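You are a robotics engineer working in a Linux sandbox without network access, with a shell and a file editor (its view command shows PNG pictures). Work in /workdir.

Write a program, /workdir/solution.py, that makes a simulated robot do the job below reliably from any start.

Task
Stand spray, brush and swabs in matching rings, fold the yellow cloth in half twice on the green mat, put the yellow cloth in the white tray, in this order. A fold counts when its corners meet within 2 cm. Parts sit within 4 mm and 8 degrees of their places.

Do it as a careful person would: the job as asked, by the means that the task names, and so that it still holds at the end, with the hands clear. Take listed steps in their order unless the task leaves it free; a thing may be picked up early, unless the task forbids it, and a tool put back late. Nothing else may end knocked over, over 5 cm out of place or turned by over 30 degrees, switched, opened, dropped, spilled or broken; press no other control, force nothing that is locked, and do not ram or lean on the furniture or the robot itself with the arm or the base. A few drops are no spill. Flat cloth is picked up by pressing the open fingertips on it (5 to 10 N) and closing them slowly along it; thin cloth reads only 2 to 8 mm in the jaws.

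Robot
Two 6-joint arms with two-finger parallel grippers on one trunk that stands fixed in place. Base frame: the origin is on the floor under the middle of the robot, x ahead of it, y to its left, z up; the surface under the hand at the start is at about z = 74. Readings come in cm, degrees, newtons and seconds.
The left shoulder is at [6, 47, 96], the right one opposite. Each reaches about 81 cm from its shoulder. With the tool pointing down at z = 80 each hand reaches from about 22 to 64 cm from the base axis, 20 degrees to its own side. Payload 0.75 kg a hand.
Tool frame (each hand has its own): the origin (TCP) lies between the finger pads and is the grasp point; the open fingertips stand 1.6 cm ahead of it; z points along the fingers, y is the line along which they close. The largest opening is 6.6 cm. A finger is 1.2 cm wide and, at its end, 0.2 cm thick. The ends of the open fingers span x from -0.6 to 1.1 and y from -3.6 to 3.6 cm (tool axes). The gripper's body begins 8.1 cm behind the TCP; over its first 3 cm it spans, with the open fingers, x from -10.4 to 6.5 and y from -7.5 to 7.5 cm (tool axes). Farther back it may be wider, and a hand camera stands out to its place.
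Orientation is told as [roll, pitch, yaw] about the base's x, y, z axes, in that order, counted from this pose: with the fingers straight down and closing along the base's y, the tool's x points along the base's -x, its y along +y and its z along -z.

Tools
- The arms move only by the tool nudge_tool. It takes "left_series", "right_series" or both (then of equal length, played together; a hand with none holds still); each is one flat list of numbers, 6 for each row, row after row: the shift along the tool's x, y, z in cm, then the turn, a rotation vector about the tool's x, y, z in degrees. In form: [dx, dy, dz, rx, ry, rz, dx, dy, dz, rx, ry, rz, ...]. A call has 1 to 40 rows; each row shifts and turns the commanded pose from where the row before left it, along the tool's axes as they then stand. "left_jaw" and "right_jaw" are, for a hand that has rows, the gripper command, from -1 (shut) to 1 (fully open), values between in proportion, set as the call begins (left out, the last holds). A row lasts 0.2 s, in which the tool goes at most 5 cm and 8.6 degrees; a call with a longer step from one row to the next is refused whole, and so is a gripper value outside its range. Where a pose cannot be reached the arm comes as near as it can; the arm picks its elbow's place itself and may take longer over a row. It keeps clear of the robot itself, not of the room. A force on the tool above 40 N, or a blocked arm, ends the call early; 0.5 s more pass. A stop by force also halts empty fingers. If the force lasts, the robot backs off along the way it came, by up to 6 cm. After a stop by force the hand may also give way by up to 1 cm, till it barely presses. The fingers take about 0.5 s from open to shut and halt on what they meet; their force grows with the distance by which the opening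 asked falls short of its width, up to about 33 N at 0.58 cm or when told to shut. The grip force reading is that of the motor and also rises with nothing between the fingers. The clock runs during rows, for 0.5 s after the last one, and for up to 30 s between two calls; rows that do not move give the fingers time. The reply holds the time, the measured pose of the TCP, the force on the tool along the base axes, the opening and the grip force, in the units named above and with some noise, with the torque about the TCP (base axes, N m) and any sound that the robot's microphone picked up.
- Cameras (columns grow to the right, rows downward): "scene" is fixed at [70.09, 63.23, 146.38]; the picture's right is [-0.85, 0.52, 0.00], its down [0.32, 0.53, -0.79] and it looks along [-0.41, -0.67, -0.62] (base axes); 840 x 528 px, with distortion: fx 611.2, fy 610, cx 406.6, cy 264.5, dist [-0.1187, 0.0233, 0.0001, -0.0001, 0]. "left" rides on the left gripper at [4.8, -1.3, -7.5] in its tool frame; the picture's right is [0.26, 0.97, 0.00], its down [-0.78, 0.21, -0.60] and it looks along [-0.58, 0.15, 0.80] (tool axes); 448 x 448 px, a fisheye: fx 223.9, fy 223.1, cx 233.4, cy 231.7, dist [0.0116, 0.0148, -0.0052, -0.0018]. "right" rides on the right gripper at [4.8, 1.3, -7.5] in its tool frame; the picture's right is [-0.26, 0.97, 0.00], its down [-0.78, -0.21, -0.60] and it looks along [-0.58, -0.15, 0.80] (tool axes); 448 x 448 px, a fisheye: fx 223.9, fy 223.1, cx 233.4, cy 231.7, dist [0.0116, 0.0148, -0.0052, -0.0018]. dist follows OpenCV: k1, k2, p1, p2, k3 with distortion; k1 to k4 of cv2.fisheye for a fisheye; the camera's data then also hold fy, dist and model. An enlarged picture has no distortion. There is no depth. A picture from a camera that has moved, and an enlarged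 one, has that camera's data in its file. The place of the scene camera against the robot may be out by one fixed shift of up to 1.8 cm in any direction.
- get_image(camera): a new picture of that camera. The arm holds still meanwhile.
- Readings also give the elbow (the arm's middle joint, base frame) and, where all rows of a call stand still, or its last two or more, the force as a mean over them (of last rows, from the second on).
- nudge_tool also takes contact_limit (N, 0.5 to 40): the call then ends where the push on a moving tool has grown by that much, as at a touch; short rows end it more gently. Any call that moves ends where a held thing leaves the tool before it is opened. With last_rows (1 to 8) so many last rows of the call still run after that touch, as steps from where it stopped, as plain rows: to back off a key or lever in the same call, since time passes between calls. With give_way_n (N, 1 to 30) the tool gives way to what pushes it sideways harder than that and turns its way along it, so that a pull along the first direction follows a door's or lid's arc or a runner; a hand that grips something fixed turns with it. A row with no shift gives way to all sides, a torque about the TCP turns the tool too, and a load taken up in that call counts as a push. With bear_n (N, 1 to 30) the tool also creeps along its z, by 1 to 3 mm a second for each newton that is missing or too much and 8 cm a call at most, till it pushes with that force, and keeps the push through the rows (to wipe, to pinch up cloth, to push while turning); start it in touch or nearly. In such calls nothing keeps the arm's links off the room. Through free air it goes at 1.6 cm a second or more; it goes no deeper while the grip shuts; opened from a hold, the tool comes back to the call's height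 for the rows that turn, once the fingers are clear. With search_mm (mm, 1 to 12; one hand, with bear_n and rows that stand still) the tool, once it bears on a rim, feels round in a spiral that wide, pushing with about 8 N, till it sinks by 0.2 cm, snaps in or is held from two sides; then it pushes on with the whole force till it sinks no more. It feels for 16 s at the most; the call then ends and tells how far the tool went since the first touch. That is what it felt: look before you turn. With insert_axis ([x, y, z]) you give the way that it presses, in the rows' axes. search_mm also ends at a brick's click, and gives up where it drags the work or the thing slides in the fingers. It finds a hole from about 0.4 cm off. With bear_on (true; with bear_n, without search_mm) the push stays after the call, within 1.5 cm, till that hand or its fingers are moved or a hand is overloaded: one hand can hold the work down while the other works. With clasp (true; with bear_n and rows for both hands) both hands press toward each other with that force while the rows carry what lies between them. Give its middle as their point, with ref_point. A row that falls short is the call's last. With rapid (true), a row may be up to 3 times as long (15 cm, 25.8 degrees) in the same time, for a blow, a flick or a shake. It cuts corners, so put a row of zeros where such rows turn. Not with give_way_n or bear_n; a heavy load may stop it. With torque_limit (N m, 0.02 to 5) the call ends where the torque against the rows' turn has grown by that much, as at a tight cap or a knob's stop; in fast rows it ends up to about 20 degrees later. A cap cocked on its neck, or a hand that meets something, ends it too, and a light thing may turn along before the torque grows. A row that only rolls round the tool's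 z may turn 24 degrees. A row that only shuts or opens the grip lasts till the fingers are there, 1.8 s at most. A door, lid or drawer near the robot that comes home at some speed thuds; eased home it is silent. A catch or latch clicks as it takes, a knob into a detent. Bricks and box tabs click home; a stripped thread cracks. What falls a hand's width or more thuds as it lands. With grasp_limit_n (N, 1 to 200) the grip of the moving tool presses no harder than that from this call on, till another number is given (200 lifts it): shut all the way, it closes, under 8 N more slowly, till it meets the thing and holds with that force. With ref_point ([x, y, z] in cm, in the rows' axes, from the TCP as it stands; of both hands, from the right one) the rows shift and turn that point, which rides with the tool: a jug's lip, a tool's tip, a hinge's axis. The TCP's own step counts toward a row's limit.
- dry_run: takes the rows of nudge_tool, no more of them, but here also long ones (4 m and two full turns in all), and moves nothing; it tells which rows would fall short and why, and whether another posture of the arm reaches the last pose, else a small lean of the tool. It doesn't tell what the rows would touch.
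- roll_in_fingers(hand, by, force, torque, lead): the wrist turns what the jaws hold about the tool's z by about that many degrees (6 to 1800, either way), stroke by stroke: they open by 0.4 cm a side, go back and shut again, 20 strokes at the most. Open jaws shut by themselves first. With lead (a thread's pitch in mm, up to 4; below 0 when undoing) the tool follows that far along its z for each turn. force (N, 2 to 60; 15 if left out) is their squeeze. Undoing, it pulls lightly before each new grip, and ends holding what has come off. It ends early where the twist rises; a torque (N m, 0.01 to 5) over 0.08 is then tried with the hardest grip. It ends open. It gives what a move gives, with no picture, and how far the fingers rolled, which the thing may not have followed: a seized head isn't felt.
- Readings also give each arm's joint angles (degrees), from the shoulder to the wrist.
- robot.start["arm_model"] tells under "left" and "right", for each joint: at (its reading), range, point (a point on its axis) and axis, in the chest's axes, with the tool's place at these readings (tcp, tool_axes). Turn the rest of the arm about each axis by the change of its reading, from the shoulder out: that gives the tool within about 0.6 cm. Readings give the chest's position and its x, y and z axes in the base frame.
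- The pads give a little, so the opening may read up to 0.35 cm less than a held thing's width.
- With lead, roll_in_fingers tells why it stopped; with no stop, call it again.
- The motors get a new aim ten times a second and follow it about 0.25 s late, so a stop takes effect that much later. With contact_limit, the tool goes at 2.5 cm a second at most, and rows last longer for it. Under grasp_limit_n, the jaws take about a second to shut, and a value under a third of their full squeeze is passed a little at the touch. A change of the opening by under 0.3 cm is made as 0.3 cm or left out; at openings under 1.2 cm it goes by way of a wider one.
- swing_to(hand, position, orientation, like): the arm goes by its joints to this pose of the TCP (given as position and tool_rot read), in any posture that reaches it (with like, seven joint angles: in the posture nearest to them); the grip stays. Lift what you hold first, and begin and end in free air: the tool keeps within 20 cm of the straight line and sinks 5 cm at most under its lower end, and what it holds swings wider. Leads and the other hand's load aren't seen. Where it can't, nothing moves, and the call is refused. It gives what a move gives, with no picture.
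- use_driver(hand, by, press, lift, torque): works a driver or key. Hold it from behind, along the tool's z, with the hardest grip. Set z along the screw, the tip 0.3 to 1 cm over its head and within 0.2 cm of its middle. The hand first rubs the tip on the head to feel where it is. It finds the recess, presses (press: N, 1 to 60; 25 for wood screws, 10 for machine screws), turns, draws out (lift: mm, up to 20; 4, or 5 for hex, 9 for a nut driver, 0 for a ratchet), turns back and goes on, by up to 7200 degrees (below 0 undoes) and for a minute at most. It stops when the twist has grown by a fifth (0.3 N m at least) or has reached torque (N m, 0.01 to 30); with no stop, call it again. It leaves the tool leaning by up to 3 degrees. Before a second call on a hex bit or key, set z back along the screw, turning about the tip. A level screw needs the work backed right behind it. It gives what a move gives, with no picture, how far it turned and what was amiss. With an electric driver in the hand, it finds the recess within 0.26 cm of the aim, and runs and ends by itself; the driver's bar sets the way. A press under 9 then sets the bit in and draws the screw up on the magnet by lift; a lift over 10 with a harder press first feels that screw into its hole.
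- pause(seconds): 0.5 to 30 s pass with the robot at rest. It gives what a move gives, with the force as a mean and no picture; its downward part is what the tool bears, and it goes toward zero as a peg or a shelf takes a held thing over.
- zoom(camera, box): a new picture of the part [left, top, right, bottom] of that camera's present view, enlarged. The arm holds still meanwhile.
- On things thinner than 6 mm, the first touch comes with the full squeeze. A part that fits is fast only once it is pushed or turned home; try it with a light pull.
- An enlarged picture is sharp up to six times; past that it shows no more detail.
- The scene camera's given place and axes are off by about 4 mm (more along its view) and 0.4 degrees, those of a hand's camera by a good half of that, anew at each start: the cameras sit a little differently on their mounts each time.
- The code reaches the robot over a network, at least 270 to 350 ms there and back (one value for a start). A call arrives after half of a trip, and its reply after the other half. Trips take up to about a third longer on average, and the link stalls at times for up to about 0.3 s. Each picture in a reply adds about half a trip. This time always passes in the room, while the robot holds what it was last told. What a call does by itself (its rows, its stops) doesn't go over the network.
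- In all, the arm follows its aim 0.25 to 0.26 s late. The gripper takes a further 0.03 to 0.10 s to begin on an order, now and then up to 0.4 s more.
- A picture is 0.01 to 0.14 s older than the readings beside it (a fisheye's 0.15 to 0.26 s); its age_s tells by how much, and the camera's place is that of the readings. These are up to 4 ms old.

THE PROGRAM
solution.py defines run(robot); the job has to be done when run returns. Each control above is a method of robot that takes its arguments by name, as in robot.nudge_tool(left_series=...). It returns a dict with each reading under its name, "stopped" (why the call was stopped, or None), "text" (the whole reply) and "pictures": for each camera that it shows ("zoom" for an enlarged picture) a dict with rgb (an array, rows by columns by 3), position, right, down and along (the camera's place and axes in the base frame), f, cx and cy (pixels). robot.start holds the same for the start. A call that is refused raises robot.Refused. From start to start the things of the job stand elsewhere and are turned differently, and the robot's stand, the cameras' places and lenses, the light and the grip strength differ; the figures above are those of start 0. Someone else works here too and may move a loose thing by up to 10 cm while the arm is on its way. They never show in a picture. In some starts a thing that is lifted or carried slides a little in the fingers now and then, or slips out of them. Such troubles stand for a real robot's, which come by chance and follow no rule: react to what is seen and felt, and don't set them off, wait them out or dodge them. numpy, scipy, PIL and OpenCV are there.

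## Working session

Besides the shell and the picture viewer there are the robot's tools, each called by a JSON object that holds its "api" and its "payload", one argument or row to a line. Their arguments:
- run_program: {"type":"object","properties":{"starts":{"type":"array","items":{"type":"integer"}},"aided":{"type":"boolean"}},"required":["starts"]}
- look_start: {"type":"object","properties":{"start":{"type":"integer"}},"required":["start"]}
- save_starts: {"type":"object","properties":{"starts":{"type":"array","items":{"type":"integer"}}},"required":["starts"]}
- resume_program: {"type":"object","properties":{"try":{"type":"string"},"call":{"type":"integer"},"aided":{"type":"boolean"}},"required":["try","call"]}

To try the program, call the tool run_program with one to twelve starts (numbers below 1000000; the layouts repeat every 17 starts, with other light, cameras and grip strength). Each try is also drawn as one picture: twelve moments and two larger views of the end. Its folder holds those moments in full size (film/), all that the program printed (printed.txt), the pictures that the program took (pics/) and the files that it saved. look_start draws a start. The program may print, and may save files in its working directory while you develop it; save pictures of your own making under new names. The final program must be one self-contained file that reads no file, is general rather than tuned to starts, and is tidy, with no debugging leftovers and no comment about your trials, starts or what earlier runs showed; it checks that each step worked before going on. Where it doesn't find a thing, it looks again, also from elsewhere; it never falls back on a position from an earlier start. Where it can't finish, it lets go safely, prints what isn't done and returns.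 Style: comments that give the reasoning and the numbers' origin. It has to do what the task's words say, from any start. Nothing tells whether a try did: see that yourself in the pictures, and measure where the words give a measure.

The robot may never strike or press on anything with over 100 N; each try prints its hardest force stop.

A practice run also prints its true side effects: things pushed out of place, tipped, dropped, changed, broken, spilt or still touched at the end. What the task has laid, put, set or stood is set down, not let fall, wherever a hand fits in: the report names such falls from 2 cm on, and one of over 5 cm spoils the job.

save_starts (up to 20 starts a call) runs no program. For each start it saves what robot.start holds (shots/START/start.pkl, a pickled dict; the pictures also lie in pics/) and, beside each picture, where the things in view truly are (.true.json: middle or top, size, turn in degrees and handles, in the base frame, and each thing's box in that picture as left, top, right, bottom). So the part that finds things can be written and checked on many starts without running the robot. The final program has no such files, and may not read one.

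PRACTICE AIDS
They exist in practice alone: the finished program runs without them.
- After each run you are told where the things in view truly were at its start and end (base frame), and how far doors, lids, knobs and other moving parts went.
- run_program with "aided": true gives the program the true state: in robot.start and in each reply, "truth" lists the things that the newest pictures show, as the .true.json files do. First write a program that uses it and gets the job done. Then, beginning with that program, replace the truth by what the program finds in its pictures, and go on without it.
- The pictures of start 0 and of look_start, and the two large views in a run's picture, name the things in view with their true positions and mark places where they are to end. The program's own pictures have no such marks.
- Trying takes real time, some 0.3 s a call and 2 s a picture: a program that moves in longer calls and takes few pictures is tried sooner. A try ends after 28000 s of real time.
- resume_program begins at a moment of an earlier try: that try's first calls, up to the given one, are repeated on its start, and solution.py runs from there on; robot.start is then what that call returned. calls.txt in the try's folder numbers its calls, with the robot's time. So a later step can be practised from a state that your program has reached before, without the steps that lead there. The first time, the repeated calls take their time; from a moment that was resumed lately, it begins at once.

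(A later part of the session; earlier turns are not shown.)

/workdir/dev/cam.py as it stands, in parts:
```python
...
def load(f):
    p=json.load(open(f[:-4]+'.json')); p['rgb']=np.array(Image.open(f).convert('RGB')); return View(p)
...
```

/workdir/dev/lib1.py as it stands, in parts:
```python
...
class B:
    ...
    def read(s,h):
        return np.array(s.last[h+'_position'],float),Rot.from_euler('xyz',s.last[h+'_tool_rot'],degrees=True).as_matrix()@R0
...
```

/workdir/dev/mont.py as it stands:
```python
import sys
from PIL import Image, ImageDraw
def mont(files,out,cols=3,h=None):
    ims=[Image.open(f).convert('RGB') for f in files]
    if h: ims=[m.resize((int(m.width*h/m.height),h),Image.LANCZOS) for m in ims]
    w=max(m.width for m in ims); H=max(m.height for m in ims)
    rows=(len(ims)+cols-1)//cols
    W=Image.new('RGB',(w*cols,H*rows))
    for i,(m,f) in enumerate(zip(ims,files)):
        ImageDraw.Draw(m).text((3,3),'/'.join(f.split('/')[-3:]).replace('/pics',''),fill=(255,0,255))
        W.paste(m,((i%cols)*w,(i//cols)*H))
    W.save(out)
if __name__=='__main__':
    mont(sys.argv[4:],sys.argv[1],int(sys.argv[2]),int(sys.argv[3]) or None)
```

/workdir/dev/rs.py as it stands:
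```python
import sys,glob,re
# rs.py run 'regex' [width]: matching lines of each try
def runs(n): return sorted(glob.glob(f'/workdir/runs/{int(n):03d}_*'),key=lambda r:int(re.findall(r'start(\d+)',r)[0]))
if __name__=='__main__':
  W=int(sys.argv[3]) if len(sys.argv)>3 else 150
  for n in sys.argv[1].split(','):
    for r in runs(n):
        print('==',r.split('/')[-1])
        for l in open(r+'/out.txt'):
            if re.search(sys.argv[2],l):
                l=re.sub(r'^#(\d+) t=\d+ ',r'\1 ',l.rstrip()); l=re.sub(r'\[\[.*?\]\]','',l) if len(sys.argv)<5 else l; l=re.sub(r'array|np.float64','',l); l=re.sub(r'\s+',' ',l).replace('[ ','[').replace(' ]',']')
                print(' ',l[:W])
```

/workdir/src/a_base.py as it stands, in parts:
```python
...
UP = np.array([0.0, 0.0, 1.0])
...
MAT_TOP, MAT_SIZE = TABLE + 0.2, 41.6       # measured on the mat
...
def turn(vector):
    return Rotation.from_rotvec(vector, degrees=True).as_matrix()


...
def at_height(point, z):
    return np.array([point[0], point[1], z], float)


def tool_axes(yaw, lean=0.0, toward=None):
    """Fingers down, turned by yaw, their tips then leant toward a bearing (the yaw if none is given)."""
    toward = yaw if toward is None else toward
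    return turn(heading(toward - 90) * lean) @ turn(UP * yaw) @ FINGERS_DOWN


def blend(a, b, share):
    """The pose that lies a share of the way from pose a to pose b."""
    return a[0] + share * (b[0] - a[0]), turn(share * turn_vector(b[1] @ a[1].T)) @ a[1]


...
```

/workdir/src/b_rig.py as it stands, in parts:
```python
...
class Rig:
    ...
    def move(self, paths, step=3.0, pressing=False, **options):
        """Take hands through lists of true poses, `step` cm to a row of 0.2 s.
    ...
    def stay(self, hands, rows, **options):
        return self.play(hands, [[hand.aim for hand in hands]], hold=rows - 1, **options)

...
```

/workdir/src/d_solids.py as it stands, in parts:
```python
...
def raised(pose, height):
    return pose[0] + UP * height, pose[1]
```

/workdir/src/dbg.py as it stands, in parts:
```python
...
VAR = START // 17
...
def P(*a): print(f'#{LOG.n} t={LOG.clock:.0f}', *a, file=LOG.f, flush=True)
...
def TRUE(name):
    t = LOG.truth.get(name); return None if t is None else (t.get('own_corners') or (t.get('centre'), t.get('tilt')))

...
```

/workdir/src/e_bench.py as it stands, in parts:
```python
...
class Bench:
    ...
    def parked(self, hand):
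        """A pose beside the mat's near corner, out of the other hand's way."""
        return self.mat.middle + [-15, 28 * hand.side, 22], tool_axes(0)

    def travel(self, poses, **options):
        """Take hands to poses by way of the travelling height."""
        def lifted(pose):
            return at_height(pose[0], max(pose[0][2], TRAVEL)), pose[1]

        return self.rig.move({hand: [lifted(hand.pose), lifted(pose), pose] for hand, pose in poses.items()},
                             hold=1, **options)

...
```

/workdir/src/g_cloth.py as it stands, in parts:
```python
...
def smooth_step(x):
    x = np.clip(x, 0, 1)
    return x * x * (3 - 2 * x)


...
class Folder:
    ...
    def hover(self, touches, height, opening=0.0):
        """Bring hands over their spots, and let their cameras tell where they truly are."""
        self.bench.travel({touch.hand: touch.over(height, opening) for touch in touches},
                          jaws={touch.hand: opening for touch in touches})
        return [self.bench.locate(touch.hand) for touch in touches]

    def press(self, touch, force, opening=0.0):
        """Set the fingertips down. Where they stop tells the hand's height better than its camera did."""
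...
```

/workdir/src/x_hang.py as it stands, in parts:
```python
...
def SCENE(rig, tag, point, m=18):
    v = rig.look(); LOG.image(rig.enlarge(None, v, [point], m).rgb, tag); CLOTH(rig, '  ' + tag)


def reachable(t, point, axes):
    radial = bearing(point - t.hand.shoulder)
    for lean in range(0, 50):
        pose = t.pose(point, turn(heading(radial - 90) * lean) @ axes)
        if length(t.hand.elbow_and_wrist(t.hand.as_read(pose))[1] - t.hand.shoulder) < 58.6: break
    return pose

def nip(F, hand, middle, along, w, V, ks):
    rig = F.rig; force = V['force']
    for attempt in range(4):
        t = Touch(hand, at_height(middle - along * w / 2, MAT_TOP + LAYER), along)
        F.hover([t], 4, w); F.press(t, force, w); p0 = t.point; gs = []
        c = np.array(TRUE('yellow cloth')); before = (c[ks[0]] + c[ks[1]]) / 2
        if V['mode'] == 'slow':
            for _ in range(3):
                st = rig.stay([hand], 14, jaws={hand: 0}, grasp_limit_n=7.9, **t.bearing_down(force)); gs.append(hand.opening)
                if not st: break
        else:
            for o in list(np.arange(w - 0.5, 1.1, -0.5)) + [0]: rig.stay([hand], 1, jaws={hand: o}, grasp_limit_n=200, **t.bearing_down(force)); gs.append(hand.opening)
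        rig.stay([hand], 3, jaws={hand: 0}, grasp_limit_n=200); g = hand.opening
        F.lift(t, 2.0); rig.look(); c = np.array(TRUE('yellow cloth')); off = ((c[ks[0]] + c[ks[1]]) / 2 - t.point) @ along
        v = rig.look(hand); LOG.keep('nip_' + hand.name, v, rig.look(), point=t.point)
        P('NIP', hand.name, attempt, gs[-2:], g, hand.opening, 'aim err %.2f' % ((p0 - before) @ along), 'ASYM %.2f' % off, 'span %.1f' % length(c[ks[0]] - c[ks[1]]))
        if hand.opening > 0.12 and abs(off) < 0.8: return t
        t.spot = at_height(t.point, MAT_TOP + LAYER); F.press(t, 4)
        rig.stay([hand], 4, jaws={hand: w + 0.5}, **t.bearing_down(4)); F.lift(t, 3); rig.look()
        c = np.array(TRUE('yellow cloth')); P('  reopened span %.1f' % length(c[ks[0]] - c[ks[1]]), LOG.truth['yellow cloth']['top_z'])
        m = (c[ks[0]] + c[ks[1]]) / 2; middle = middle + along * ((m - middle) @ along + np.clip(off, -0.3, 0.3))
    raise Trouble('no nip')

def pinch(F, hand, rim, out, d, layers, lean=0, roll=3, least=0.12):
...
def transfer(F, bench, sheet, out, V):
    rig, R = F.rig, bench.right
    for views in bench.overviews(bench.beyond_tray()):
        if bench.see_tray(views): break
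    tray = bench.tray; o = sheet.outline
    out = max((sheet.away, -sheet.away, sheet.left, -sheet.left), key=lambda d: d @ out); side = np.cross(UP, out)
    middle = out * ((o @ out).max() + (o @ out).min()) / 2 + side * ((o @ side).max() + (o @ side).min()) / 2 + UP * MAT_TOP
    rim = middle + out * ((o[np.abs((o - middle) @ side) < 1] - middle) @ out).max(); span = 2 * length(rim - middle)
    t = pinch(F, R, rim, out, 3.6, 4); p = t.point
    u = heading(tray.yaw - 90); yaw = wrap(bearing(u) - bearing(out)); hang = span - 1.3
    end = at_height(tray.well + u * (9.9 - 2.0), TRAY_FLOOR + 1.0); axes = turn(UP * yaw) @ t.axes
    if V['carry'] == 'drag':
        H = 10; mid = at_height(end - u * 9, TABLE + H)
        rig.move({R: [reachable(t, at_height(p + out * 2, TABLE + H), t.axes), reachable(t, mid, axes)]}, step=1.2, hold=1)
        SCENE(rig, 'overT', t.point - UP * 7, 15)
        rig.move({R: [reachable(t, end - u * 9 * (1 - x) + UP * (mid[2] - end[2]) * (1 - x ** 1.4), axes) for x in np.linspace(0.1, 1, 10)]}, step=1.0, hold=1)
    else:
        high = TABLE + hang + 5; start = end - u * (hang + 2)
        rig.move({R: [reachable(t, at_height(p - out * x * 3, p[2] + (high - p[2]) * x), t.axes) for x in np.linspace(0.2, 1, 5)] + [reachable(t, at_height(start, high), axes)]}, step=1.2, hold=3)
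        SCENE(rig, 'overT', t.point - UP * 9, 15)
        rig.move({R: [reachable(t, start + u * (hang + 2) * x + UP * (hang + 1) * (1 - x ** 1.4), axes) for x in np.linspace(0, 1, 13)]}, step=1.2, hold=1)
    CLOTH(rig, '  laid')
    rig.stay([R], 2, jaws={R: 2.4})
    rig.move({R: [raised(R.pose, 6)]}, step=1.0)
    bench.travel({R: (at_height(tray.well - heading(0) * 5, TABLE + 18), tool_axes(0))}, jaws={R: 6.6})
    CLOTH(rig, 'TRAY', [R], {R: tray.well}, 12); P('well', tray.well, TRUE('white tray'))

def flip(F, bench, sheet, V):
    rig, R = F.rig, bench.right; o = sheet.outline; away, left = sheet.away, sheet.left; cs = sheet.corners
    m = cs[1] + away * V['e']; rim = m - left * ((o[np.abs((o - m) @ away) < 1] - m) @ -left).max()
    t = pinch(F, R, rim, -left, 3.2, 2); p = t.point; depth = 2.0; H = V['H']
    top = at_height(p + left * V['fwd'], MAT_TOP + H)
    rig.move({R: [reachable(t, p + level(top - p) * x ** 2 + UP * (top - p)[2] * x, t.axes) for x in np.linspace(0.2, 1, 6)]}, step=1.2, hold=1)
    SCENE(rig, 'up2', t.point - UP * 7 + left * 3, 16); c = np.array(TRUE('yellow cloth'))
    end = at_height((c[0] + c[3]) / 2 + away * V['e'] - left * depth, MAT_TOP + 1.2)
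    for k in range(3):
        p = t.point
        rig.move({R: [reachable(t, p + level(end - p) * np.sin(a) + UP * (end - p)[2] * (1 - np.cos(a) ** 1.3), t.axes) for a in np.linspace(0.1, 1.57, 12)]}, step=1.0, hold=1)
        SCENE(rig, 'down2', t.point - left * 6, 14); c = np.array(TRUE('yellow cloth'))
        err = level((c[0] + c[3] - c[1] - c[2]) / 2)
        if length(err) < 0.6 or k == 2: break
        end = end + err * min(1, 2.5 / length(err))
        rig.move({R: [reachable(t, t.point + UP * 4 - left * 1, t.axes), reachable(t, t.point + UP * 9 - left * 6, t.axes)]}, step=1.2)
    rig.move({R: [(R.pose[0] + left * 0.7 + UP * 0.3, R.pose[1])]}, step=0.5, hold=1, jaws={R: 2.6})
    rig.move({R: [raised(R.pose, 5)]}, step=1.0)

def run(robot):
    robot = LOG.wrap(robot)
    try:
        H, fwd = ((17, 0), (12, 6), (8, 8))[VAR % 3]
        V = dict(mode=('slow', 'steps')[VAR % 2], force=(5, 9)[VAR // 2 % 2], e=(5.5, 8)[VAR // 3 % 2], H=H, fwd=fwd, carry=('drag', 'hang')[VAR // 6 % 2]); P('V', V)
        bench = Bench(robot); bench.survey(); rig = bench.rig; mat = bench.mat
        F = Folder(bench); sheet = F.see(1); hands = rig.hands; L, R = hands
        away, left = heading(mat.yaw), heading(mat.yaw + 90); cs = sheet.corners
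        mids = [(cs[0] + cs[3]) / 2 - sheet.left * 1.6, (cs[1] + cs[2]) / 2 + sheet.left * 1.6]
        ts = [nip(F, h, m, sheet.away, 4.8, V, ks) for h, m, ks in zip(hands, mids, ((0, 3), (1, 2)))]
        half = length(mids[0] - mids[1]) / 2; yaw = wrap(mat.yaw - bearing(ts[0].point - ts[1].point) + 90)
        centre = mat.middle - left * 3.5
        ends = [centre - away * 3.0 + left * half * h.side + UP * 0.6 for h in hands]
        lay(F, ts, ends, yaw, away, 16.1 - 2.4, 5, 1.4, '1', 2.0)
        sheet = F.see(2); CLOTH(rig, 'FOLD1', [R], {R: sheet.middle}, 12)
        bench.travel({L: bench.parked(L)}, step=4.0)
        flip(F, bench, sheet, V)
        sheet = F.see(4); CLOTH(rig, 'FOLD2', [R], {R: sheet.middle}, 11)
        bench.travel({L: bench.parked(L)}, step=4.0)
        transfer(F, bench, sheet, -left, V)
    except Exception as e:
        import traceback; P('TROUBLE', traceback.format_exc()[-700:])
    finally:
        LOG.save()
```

```bash
cd /workdir; python3 dev/rs.py 022 ' V |FOLD|TRAY|TROUBLE|NIP|reopened|down2' 170 | sed -E 's/ c \[[^]]*\]//; s/ c0 \[[^]]*\]//'
```

```text
== 022_start0
  0 V {'mode': 'slow', 'force': 5, 'e': 5.5, 'H': 17, 'fwd': 0, 'carry': 'drag'}
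  18 NIP left 0 [0.29] 0.23 0.23 aim err -0.48 ASYM 0.37 span 28.8
  28 NIP right 0 [0.27] 0.27 0.27 aim err -0.40 ASYM 0.11 span 28.9
  43 FOLD1 top 75.5 3-0 [0.5 -1.2 -0.2] 2-1 [0.6 -1. -0.1] 0-1 [0.5 32.4 0.1] max 33.4
  64 down2 top 78.2 3-0 [1.6 -0.1 -0.2] 2-1 [0.7 -2.7 -0.2] 0-1 [-4.1 -1.1 -3.7] max 6.2
  69 down2 top 77.9 3-0 [1.6 -0.2 -0.1] 2-1 [1.2 -2.7 0.] 0-1 [-0.8 -0.9 -3.5] max 4.4
  74 down2 top 78.3 3-0 [1.6 -0.2 0.] 2-1 [1.2 -2.5 -0.2] 0-1 [-0.6 -1.2 -4.] max 4.4
  82 FOLD2 top 77.8 3-0 [1.6 -0.2 0.] 2-1 [1.9 -0.2 0.5] 0-1 [3. -3.3 0.1] max 5.8
  110 TRAY top 76.8 3-0 [1.5 0.3 0.] 2-1 [0.7 -1.9 0.1] 0-1 [1.6 -3.9 -0.1] max 4.8
== 022_start24
  0 V {'mode': 'steps', 'force': 5, 'e': 5.5, 'H': 12, 'fwd': 6, 'carry': 'drag'}
  25 NIP left 0 [1.22, 0.24] 0.24 0.24 aim err 0.19 ASYM -0.11 span 28.7
  42 NIP right 0 [1.21, 0.22] 0.24 0.22 aim err -0.55 ASYM -0.40 span 28.9
  57 FOLD1 top 75.6 3-0 [0.1 -0.8 -0.2] 2-1 [0.2 -0.8 -0.1] 0-1 [0.7 32.3 0.1] max 33.1
  89 down2 top 77.7 3-0 [1.2 0.2 -0.1] 2-1 [0.3 0.1 -0.2] 0-1 [-0.9 3.7 -0.8] max 4.0
  94 down2 top 78.5 3-0 [1.2 0.2 -0.2] 2-1 [0.2 0.4 0.] 0-1 [-0.9 0.9 -0.4] max 1.3
  99 down2 top 78.5 3-0 [1.2 0.2 -0.2] 2-1 [-0.2 0.2 -0.1] 0-1 [-0.9 -0.2 -0.3] max 1.2
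  107 FOLD2 top 77.7 3-0 [1.2 0.2 -0.2] 2-1 [-0.1 -4.4 2.1] 0-1 [-1.2 -8.3 -0.4] max 8.4
  139 TRAY top 79.1 3-0 [1.1 0. -0.2] 2-1 [-0.5 -3.1 0.6] 0-1 [0.1 -8.1 -0.4] max 8.2
== 022_start38
  0 V {'mode': 'slow', 'force': 9, 'e': 5.5, 'H': 8, 'fwd': 8, 'carry': 'drag'}
  18 NIP left 0 [0.22] 0.15 0.15 aim err -0.25 ASYM 0.21 span 28.9
  28 NIP right 0 [0.4] 0.4 0.22 aim err -0.17 ASYM 0.19 span 28.9
  43 FOLD1 top 75.6 3-0 [0.3 -0.9 -0.2] 2-1 [0.3 -0.8 -0.1] 0-1 [0.1 32.4 0.1] max 33.2
  64 down2 top 77.8 3-0 [0.7 -0.4 -0.2] 2-1 [-4.1 -23. -3.5] 0-1 [-1.8 2.7 -3.3] max 25.8
  69 down2 top 78.3 3-0 [0.7 -0.4 -0.2] 2-1 [-5.6 -21.8 -3.7] 0-1 [-2.1 0.7 -3.8] max 22.8
  74 down2 top 77.7 3-0 [0.6 -0.8 -0.2] 2-1 [-5.4 -22. -3.4] 0-1 [-1.3 -2.9 -3.2] max 22.9
  82 FOLD2 top 77.1 3-0 [0.6 -0.8 -0.2] 2-1 [-6.5 -24.7 -0.4] 0-1 [-2.4 -5.5 -0.2] max 25.5
  113 TRAY top 78.1 3-0 [0.8 -0.1 -1.7] 2-1 [-0.1 -21.5 0.2] 0-1 [-2. -4.7 2.2] max 21.5
== 022_start64
  0 V {'mode': 'steps', 'force': 9, 'e': 8, 'H': 17, 'fwd': 0, 'carry': 'drag'}
  25 NIP left 0 [1.25, 0.29] 0.29 0.27 aim err 0.26 ASYM -0.42 span 28.4
  43 NIP right 0 [1.22, 0.38] 0.38 0.23 aim err -0.17 ASYM 0.33 span 28.6
  58 FOLD1 top 75.6 3-0 [0.3 -1.2 -0.2] 2-1 [0.5 -0.7 -0.1] 0-1 [0.2 32.4 0.1] max 33.1
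  79 down2 top 79.3 3-0 [1.7 1.4 -0.1] 2-1 [2.1 0.1 2.3] 0-1 [-3.4 4.1 -2.6] max 8.4
  84 down2 top 79.2 3-0 [1.7 1.3 -0.1] 2-1 [1.1 -0.2 2.4] 0-1 [-2.5 1.9 -2.] max 6.1
  89 down2 top 79.2 3-0 [1.7 1.3 -0.1] 2-1 [0.7 -2.9 -1.4] 0-1 [-0.8 -1.6 -4.2] max 4.6
  97 FOLD2 top 79.4 3-0 [1.7 1.2 -0.2] 2-1 [-1.1 -1.7 -5.1] 0-1 [-0.9 -3.5 -4.9] max 6.1
  125 TRAY top 78.0 3-0 [2.1 1.7 -0.1] 2-1 [-1.6 -4.2 -1.1] 0-1 [-1.1 -8.1 -1.] max 8.2
== 022_start70
  0 V {'mode': 'slow', 'force': 5, 'e': 8, 'H': 12, 'fwd': 6, 'carry': 'drag'}
  18 NIP left 0 [0.24] 0.19 0.19 aim err 0.04 ASYM -0.45 span 28.8
  29 NIP right 0 [1.13] 0.73 0.68 aim err 0.15 ASYM -1.22 span 27.9
  34 reopened span 27.4 77.8
  44 NIP right 1 [0.27] 0.22 0.22 aim err -0.34 ASYM 0.27 span 27.5
  59 FOLD1 top 75.6 3-0 [0.3 -0.9 -0.2] 2-1 [0. -0.8 -0.2] 0-1 [-0.5 32.4 0.] max 33.2
  80 down2 top 78.3 3-0 [0.6 -0.4 -0.2] 2-1 [-0.3 -0.7 -0.8] 0-1 [-1. -0.4 -2.5] max 2.8
  85 down2 top 78.2 3-0 [0.6 -0.4 -0.2] 2-1 [-0.2 -0.5 -0.7] 0-1 [-1. -1. -2.4] max 3.0
  90 down2 top 77.8 3-0 [0.6 -0.4 -0.2] 2-1 [-0.3 -0.6 -0.4] 0-1 [-0.1 0.1 -2.3] max 2.6
  98 FOLD2 top 76.6 3-0 [0.6 -0.4 -0.2] 2-1 [-0.4 -1.1 0.1] 0-1 [0.2 -0.9 -0.2] max 1.6
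  127 TRAY top 77.0 3-0 [0.8 0.4 -0.2] 2-1 [0.6 -1.6 0.2] 0-1 [0.4 -0.2 -0.2] max 2.0
== 022_start100
  0 V {'mode': 'steps', 'force': 5, 'e': 8, 'H': 8, 'fwd': 8, 'carry': 'drag'}
  25 NIP left 0 [1.26, 0.3] 0.3 0.26 aim err -0.63 ASYM 0.35 span 28.3
  42 NIP right 0 [1.26, 0.22] 0.22 0.22 aim err -0.54 ASYM 1.67 span 29.1
  47 reopened span 29.1 77.8
  64 NIP right 1 [1.29, 0.3] 0.3 0.22 aim err 0.40 ASYM -0.79 span 28.7
  79 FOLD1 top 75.6 3-0 [-0.1 -2.4 -0.1] 2-1 [3.1 -2. 0.] 0-1 [2.1 32.3 0.1] max 34.3
  100 down2 top 78.7 3-0 [0.2 -1.9 -0.1] 2-1 [3. -4.4 -1.6] 0-1 [-1.3 0.5 -2.7] max 6.6
  105 down2 top 78.8 3-0 [0.2 -1.9 -0.1] 2-1 [3.2 -4.7 -1.9] 0-1 [0.6 -0.9 -2.4] max 6.0
  110 down2 top 79.1 3-0 [0.2 -2. -0.1] 2-1 [3.5 -4. -2.2] 0-1 [2.2 -0.7 -2.9] max 5.8
  118 FOLD2 top 77.6 3-0 [0.2 -1.9 0.] 2-1 [3.2 0.6 1.8] 0-1 [2.6 -2.4 0.] max 5.2
  147 TRAY top 77.0 3-0 [0.6 -1.6 0.] 2-1 [2.8 0.4 0.7] 0-1 [0.6 -3.1 0.] max 5.4
== 022_start105
  0 V {'mode': 'slow', 'force': 9, 'e': 5.5, 'H': 17, 'fwd': 0, 'carry': 'hang'}
  18 NIP left 0 [0.26] 0.26 0.26 aim err 0.08 ASYM -0.37 span 28.8
  29 NIP right 0 [0.26] 0.26 0.26 aim err 0.03 ASYM 0.14 span 28.6
  44 FOLD1 top 75.5 3-0 [0.3 -0.8 -0.2] 2-1 [0.3 -0.7 -0.1] 0-1 [-0.3 32.4 0.1] max 33.1
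  65 down2 top 78.1 3-0 [0.8 0.1 -0.2] 2-1 [0.8 -2.9 -0.5] 0-1 [-0.8 0.3 -2.9] max 4.3
  70 down2 top 77.6 3-0 [0.9 0.2 -0.2] 2-1 [0.9 -2.2 -0.1] 0-1 [0.4 -1.6 -3.1] max 3.8
  78 FOLD2 top 77.6 3-0 [0.9 0.1 -0.2] 2-1 [0.6 -0.9 0.3] 0-1 [0.5 -4. -0.1] max 4.2
  108 TRAY top 78.6 3-0 [2.3 1.3 -0.9] 2-1 [0.6 -0.7 0.2] 0-1 [2.5 -7.2 0.9] max 7.7
== 022_start128
  0 V {'mode': 'steps', 'force': 9, 'e': 5.5, 'H': 12, 'fwd': 6, 'carry': 'hang'}
  25 NIP left 0 [1.3, 0.17] 0.17 0.17 aim err -0.37 ASYM 0.29 span 29.0
  43 NIP right 0 [1.2, 0.31] 0.31 0.22 aim err -0.33 ASYM 1.57 span 28.4
  48 reopened span 28.5 76.6
  66 NIP right 1 [1.15, 0.24] 0.24 0.24 aim err 0.25 ASYM -0.82 span 28.4
  71 reopened span 27.6 77.2
  89 NIP right 2 [1.15, 0.29] 0.31 0.29 aim err -0.03 ASYM -0.04 span 23.7
  104 FOLD1 top 75.9 3-0 [-0.1 -2.4 -0.1] 2-1 [2.6 -2. 0.] 0-1 [-1.4 32.4 0.1] max 34.6
  148 down2 top 75.7 3-0 [1.1 -0.7 -0.2] 2-1 [2.2 -0.3 0.] 0-1 [-3.1 32.1 0.2] max 32.8
  153 down2 top 77.5 3-0 [7.3 14. 0.] 2-1 [1.6 1.2 0.2] 0-1 [-5.4 18.1 0.2] max 32.2
  158 down2 top 77.7 3-0 [10.6 16.3 -0.1] 2-1 [1.7 1.2 0.2] 0-1 [-4.3 14.3 0.3] max 31.2
  166 FOLD2 top 77.7 3-0 [10.6 16.3 -0.1] 2-1 [1.7 1.2 0.2] 0-1 [-4.3 14.3 0.3] max 31.2
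  198 TROUBLE Traceback (most recent call last):
== 022_start141
  0 V {'mode': 'slow', 'force': 5, 'e': 5.5, 'H': 8, 'fwd': 8, 'carry': 'hang'}
  18 NIP left 0 [0.24] 0.17 0.17 aim err -0.63 ASYM 0.35 span 28.8
  28 NIP right 0 [0.24] 0.21 0.21 aim err -0.56 ASYM 0.29 span 28.8
  43 FOLD1 top 75.6 3-0 [0.2 -0.9 -0.2] 2-1 [0.2 -0.8 -0.1] 0-1 [0.4 32.4 0.1] max 33.2
  64 down2 top 78.2 3-0 [1.4 0.3 -0.2] 2-1 [-4.9 -22.4 -3.9] 0-1 [-2.6 1.5 -3.7] max 24.5
  69 down2 top 78.0 3-0 [1.4 0.3 -0.2] 2-1 [-8.3 -18.8 -5.4] 0-1 [-2.5 -1.1 -3.5] max 21.2
  74 down2 top 78.0 3-0 [1.4 0.2 -0.2] 2-1 [-8.8 -17.9 -6.6] 0-1 [-3. -3.4 -3.5] max 21.0
  82 FOLD2 top 77.1 3-0 [1.4 0.2 -0.2] 2-1 [-9.5 -21.5 -4.3] 0-1 [-3.7 -7. -1.2] max 23.9
  110 TRAY top 77.8 3-0 [-4.4 -16.2 0.2] 2-1 [-4.2 -28.8 0.] 0-1 [-0.3 1.7 -0.2] max 30.7
== 022_start153
  0 V {'mode': 'steps', 'force': 5, 'e': 8, 'H': 17, 'fwd': 0, 'carry': 'hang'}
  25 NIP left 0 [1.18, 0.23] 0.23 0.23 aim err -0.20 ASYM 0.11 span 28.6
  42 NIP right 0 [1.26, 0.46] 0.46 0.21 aim err -0.16 ASYM -0.89 span 26.9
  47 reopened span 26.8 78.0
  64 NIP right 1 [1.22, 0.4] 0.4 0.21 aim err -0.33 ASYM -0.29 span 26.9
  79 FOLD1 top 75.6 3-0 [0.4 -0.9 -0.2] 2-1 [0.5 -0.9 -0.1] 0-1 [0.1 32.3 0.1] max 33.2
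  100 down2 top 78.3 3-0 [0.5 -0.6 -0.2] 2-1 [1.5 -6.5 1.2] 0-1 [-2.2 -1.7 -2.4] max 7.0
  105 down2 top 78.3 3-0 [0.5 -0.6 -0.2] 2-1 [2.1 -7.7 0.8] 0-1 [0.1 -3.1 -1.8] max 8.0
  110 down2 top 78.1 3-0 [0.5 -0.6 -0.2] 2-1 [2.4 -7.5 0.9] 0-1 [1. -3.3 -1.7] max 7.9
  118 FOLD2 top 78.0 3-0 [0.5 -0.6 -0.2] 2-1 [0.5 -1. 1.4] 0-1 [1.3 -3.6 0.2] max 4.6
  146 TRAY top 77.9 3-0 [1.7 0.1 0.] 2-1 [0.3 -0.8 0.] 0-1 [2.1 -7.4 -0.2] max 8.2
== 022_start177
  0 V {'mode': 'slow', 'force': 9, 'e': 8, 'H': 12, 'fwd': 6, 'carry': 'hang'}
  18 NIP left 0 [0.29] 0.29 0.26 aim err -0.28 ASYM 0.14 span 28.8
  29 NIP right 0 [1.65] 0.21 0.21 aim err 0.02 ASYM -0.14 span 28.6
  44 FOLD1 top 75.6 3-0 [0.3 -1.1 -0.2] 2-1 [0.6 -1. -0.1] 0-1 [1. 32.4 0.1] max 33.4
  65 down2 top 78.3 3-0 [0.9 -0.3 -0.2] 2-1 [-3.7 0.3 3.7] 0-1 [-5.8 2.1 -0.1] max 6.2
  70 down2 top 78.7 3-0 [0.9 -0.3 -0.2] 2-1 [-3.6 -0.8 4.] 0-1 [-3.5 0.2 0.] max 5.4
  75 down2 top 78.4 3-0 [0.9 -0.3 0.] 2-1 [-4. -1.1 3.6] 0-1 [-2.5 -0.7 -0.3] max 5.5
  83 FOLD2 top 78.3 3-0 [0.9 -0.3 -0.1] 2-1 [-4.5 1.1 2.1] 0-1 [-2.4 -0.7 -0.1] max 5.1
  112 TRAY top 77.9 3-0 [0.5 -1.4 -0.1] 2-1 [-4.4 0.8 -0.1] 0-1 [-1. -6.3 -0.1] max 9.4
== 022_start191
  0 V {'mode': 'steps', 'force': 9, 'e': 8, 'H': 8, 'fwd': 8, 'carry': 'hang'}
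  25 NIP left 0 [1.28, 0.22] 0.22 0.22 aim err -0.12 ASYM -0.26 span 28.7
  42 NIP right 0 [1.28, 0.22] 0.22 0.22 aim err -0.04 ASYM -0.06 span 28.9
  57 FOLD1 top 75.6 3-0 [0.2 -0.9 -0.2] 2-1 [0.1 -0.7 -0.2] 0-1 [-0.5 32.4 0.] max 33.1
  78 down2 top 79.8 3-0 [0.5 -0.3 -0.2] 2-1 [0.1 -0.4 -0.9] 0-1 [-3.9 6.4 -2.5] max 8.0
  83 down2 top 80.5 3-0 [0.5 -0.3 -0.2] 2-1 [0.1 -0.1 -0.2] 0-1 [-2.2 4. -1.1] max 4.8
  88 down2 top 80.5 3-0 [0.6 -0.3 -0.1] 2-1 [0.1 0. -0.2] 0-1 [-1.8 2. -1.] max 2.9
  96 FOLD2 top 76.1 3-0 [0.6 -0.3 -0.1] 2-1 [0.6 -1.2 0.2] 0-1 [1.7 -6.6 0.1] max 7.3
  126 TRAY top 78.3 3-0 [0.7 -0.2 -0.2] 2-1 [-0.1 -1.2 0.2] 0-1 [0.2 -8.1 0.2] max 8.3
```

```bash
cd /workdir; python3 dev/mont.py /tmp/m.png 5 250 $(for s in 0 24 64 70 105 153 177 191; do ls runs/022_start$s/dbg_*pinch.png | head -1;  ls runs/022_start$s/dbg_*up2.png; ls runs/022_start$s/dbg_*down2.png | head -1; ls runs/022_start$s/dbg_*{FOLD2_right,TRAY_right}.png | sort; done)
```

```text
(no output)
```

View /tmp/m.png

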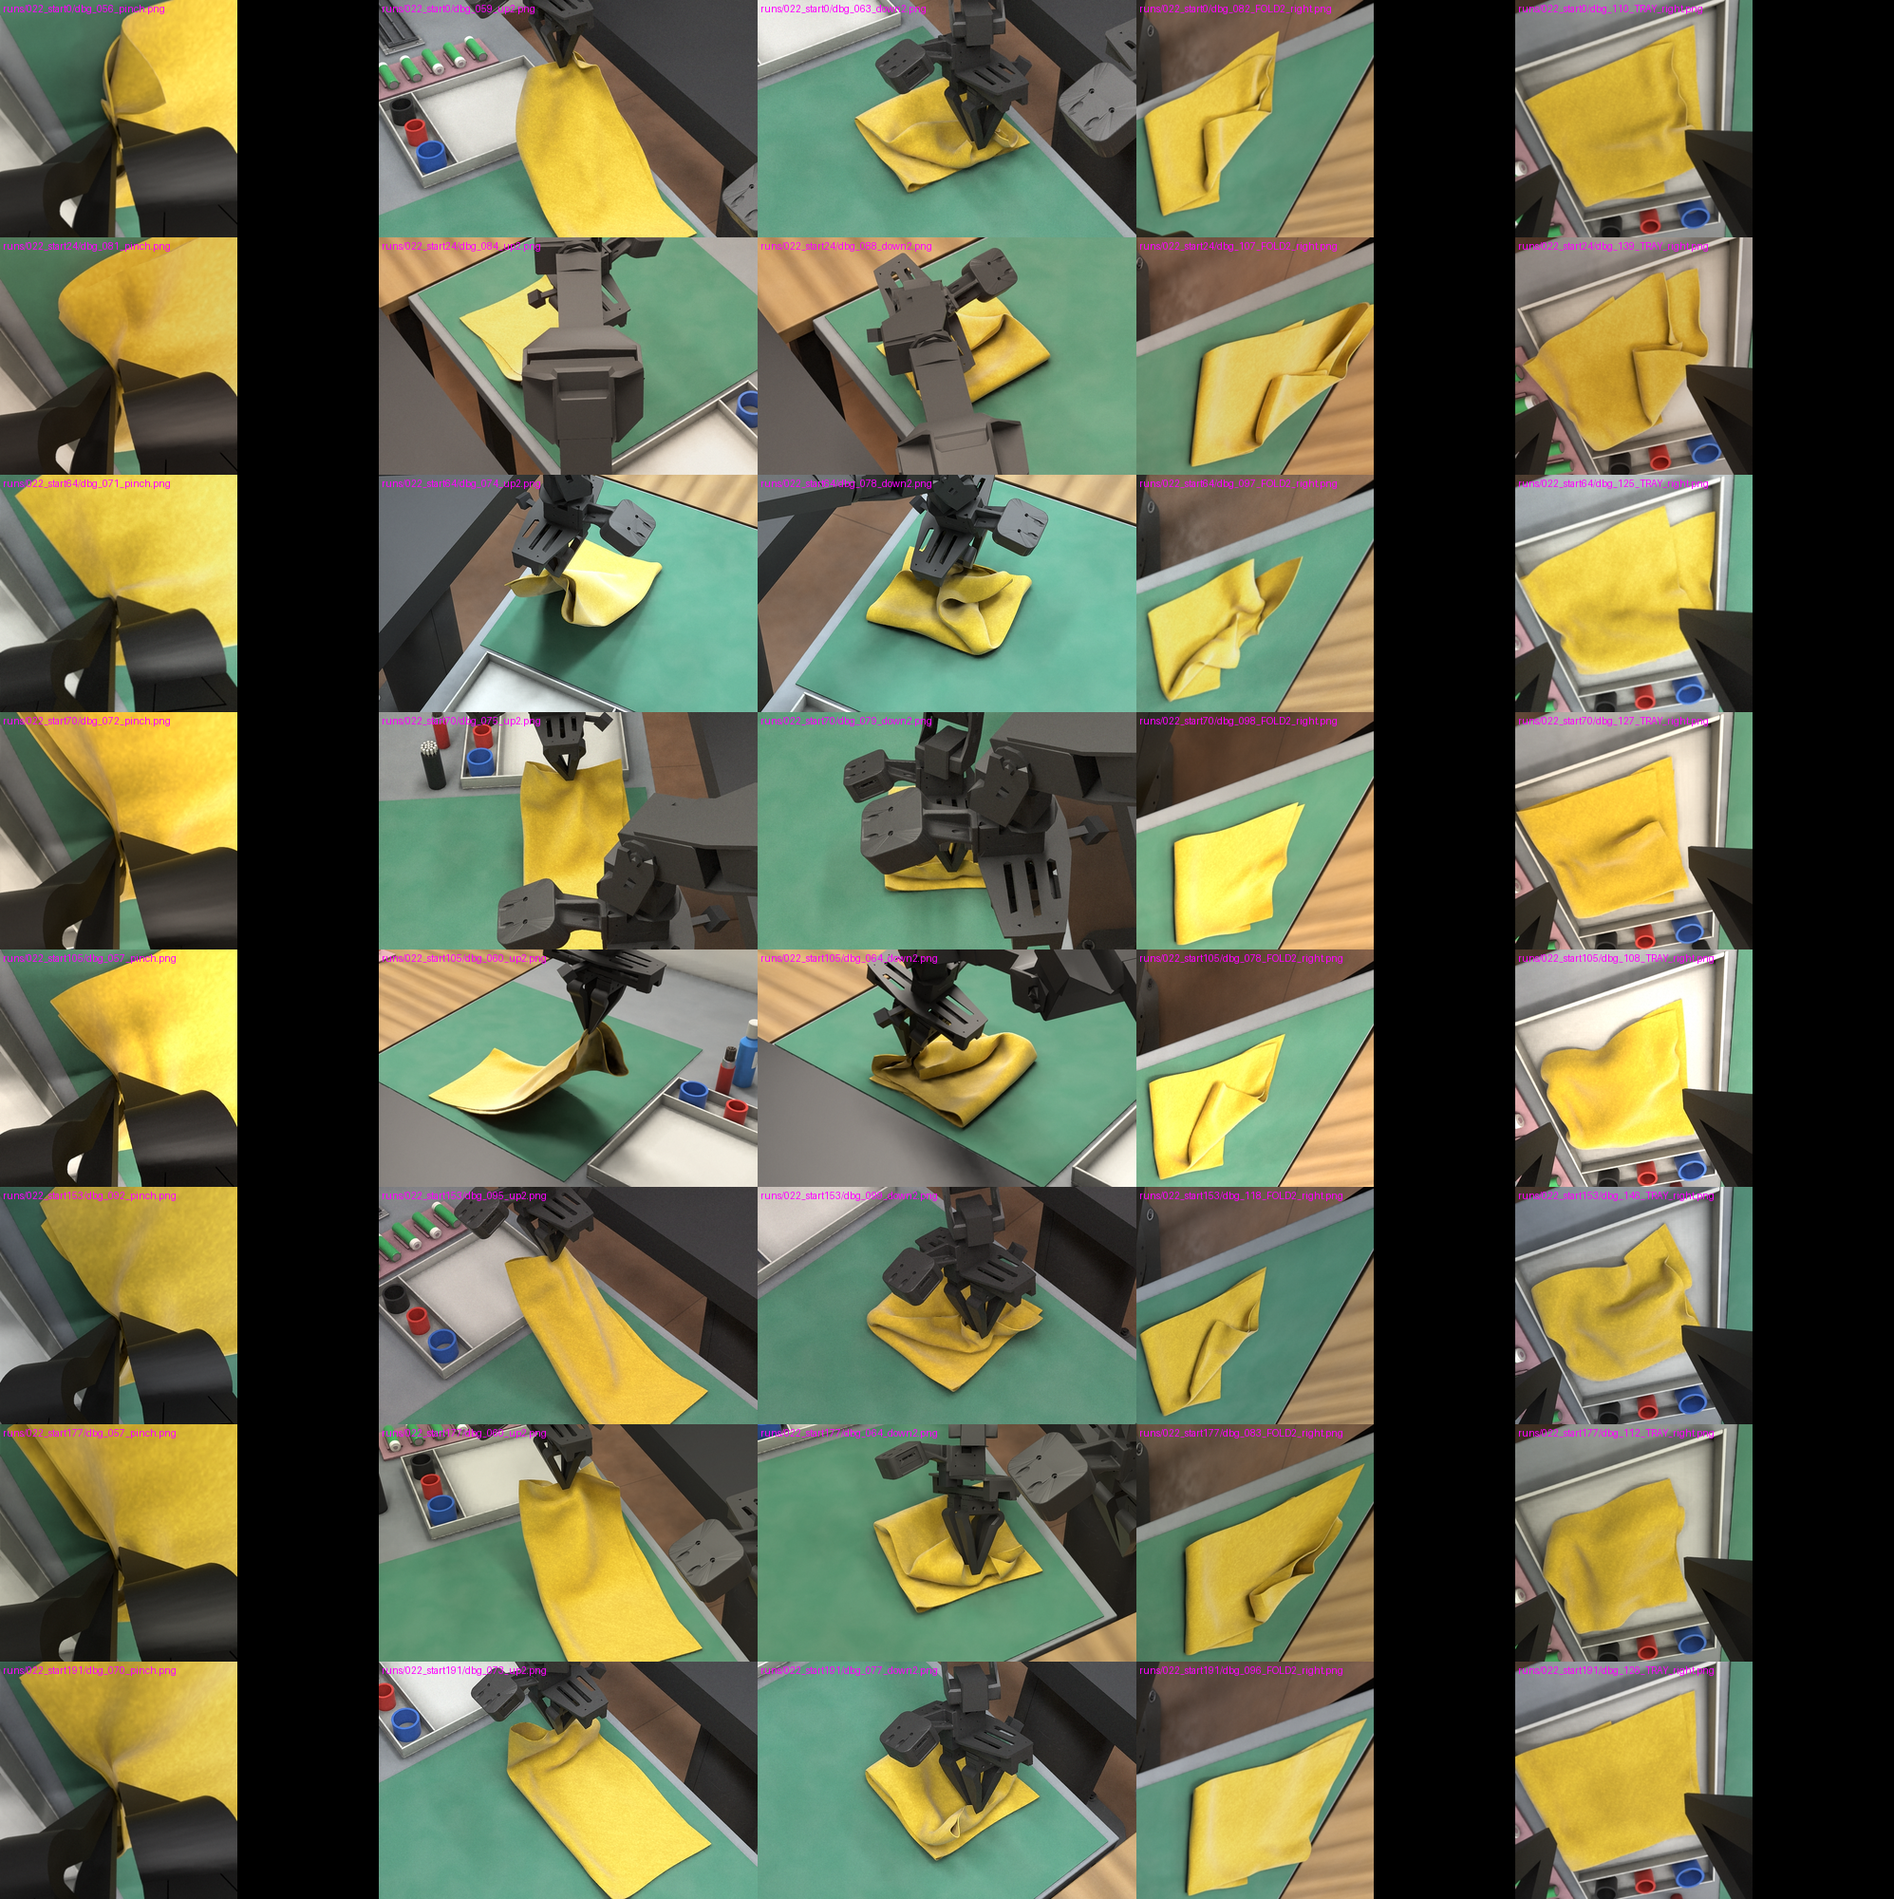

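```bash
cd /workdir; python3 - <<'EOF'
import json,glob
for s in range(17):
    t=json.load(open(glob.glob(f'shots/{s}/**/*scene.true.json',recursive=True)[0]))
    t=t if isinstance(t,list) else t.get('things',t)
    print(s,[x['top'][1] for x in t if x['name']=='green mat'],[x['centre'][:2] for x in t if x['name']=='yellow cloth'],end='; ')
EOF
tail -12 runs/022_start128/out.txt | cut -c1-200
cd src; cp x_hang.py old/x_hang_022.py; python3 - <<'EOF'
s = open('x_hang.py').read()
a, b = s.index('def flip('), s.index('def run(')
s = s[:a] + '''def flip(F, bench, sheet, V):
    rig, L = F.rig, bench.left; o = sheet.outline; away, left = sheet.away, sheet.left; cs = sheet.corners
    def rim(m, out): return m + out * ((o[np.abs((o - m) @ away) < 1] - m) @ out).max()
    a, b = rim(cs[1] + away * V['e'], -left), rim(cs[0] + away * V['e'], left); d = V['d']
    t = pinch(F, L, a, -left, d, 2); p = t.point; H = V['H']; c = np.array(TRUE('yellow cloth'))
    end = at_height(b - left * (d + 0.3), MAT_TOP + 1.0); upright = tool_axes(t.yaw)
    def pose(x):
        f = (1 - np.cos(np.pi * x)) / 2
        axes = turn(-away * V['roll'] * smooth_step((x - 0.15) / 0.5)) @ blend((p, t.axes), (p, upright), smooth_step(x / 0.6))[1]
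        return reachable(t, p + f * (end - p) + UP * H * np.sin(np.pi * x) ** 1.2, axes)
    rig.move({L: [pose(x) for x in np.linspace(0.05, 0.4, 8)]}, step=1.2); SCENE(rig, 'up2', t.point - UP * 4, 14)
    rig.move({L: [pose(x) for x in np.linspace(0.45, 1, 12)]}, step=1.2, hold=1)
    SCENE(rig, 'down2', t.point - left * 6, 14); P('  moved', np.array(TRUE('yellow cloth'))[[0, 3]] - c[[0, 3]], 'miss', t.point - end)
    if V['roll']:
        rig.stay([L], 2, jaws={L: 1.3}); rig.move({L: [(L.pose[0] + left * 4 + UP * 1.5, L.pose[1]), (L.pose[0] + left * 6 + UP * 8, L.pose[1])]}, step=0.8)
    else:
        rig.move({L: [(L.pose[0] + left * 0.7 + UP * 0.3, L.pose[1])]}, step=0.5, hold=1, jaws={L: 2.6}); rig.move({L: [raised(L.pose, 5)]}, step=1.0)

''' + s[b:]
s = s.replace("""        H, fwd = ((17, 0), (12, 6), (8, 8))[VAR % 3]
        V = dict(mode=('slow', 'steps')[VAR % 2], force=(5, 9)[VAR // 2 % 2], e=(5.5, 8)[VAR // 3 % 2], H=H, fwd=fwd, carry=('drag', 'hang')[VAR // 6 % 2]); P('V', V)""",
"""        V = dict(mode='slow', force=8, e=8.0, H=(6, 10)[VAR % 2], roll=(45, 0, 45)[VAR // 4 % 3], d=(2.4, 3.2)[VAR // 2 % 2], carry='drag'); P('V', V)""")
s = s.replace("centre = mat.middle - left * 3.5", "centre = mat.middle + left * 1.5")
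s = s.replace("""        bench.travel({L: bench.parked(L)}, step=4.0)
        flip(""", """        bench.travel({R: bench.parked(R)}, step=4.0)
        flip(""")
s = s.replace("end = at_height(tray.well + u * (9.9 - 2.0)", "end = at_height(tray.well + u * 6.0")
s = s.replace("t = pinch(F, R, rim, out, 3.6, 4)", "t = pinch(F, R, rim, out, 3.2, 4)")
s = s.replace("""        F.hover([t], 4, w); F.press(t, force, w); p0 = t.point; gs = []
""", """        F.hover([t], 4, w); F.press(t, force, w); p0 = t.point; gs = []
""")
s = s.replace("if hand.opening > 0.12 and abs(off) < 0.8: return t", "if hand.opening > 0.12: return t")
s = s.replace("cs = sheet.corners\n        mids", "cs = sheet.corners; tr = np.array(TRUE('yellow cloth')); P('cerr', (cs - tr)[:, :2].round(1).tolist())\n        mids")
open('x_hang.py', 'w').write(s)
EOF
./mk.sh b_rig.py c_mat.py d_solids.py e_bench.py f_items.py g_cloth.py x_hang.py
```

```text
0 [8.0] [[46.0, 7.0]]; 1 [8.0] [[46.0, 10.0]]; 2 [-2.0] [[50.5, -1.5]]; 3 [8.0] [[45.0, 7.6]]; 4 [3.0] [[47.5, 6.2]]; 5 [-2.0] [[48.7, -3.0]]; 6 [8.0] [[49.1, 4.6]]; 7 [8.0] [[49.2, 7.8]]; 8 [8.0] [[46.0, 5.9]]; 9 [8.0] [[45.0, 10.9]]; 10 [8.0] [[45.4, 7.4]]; 11 [8.0] [[45.3, 7.2]]; 12 [8.0] [[49.0, 7.6]]; 13 [8.0] [[45.7, 5.7]]; 14 [8.0] [[46.5, 6.3]]; 15 [-2.0] [[46.4, 0.3]]; 16 [8.0] [[45.5, 6.0]]; #195 t=307    text: None ['stops so far: 2, the hardest at 44 N']
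#195 t=307 PINCHED right 0 0 0.29 [-0.04  0.05  0.  ] [ 0.19 -0.05  0.  ]
#196 t=308    text: None ['stops so far: 2, the hardest at 44 N']
#198 t=308 TROUBLE Traceback (most recent call last):
  File "solution.py", line 1475, in run
    transfer(F, bench, sheet, -left, V)
    ~~~~~~~~^^^^^^^^^^^^^^^^^^^^^^^^^^^
  File "solution.py", line 1419, in transfer
    u = heading(tray.yaw - 90); yaw = wrap(bearing(u) - bearing(out)); hang = span - 1.3
                ^^^^^^^^
AttributeError: 'NoneType' object has no attribute 'yaw'

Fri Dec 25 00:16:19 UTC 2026
```

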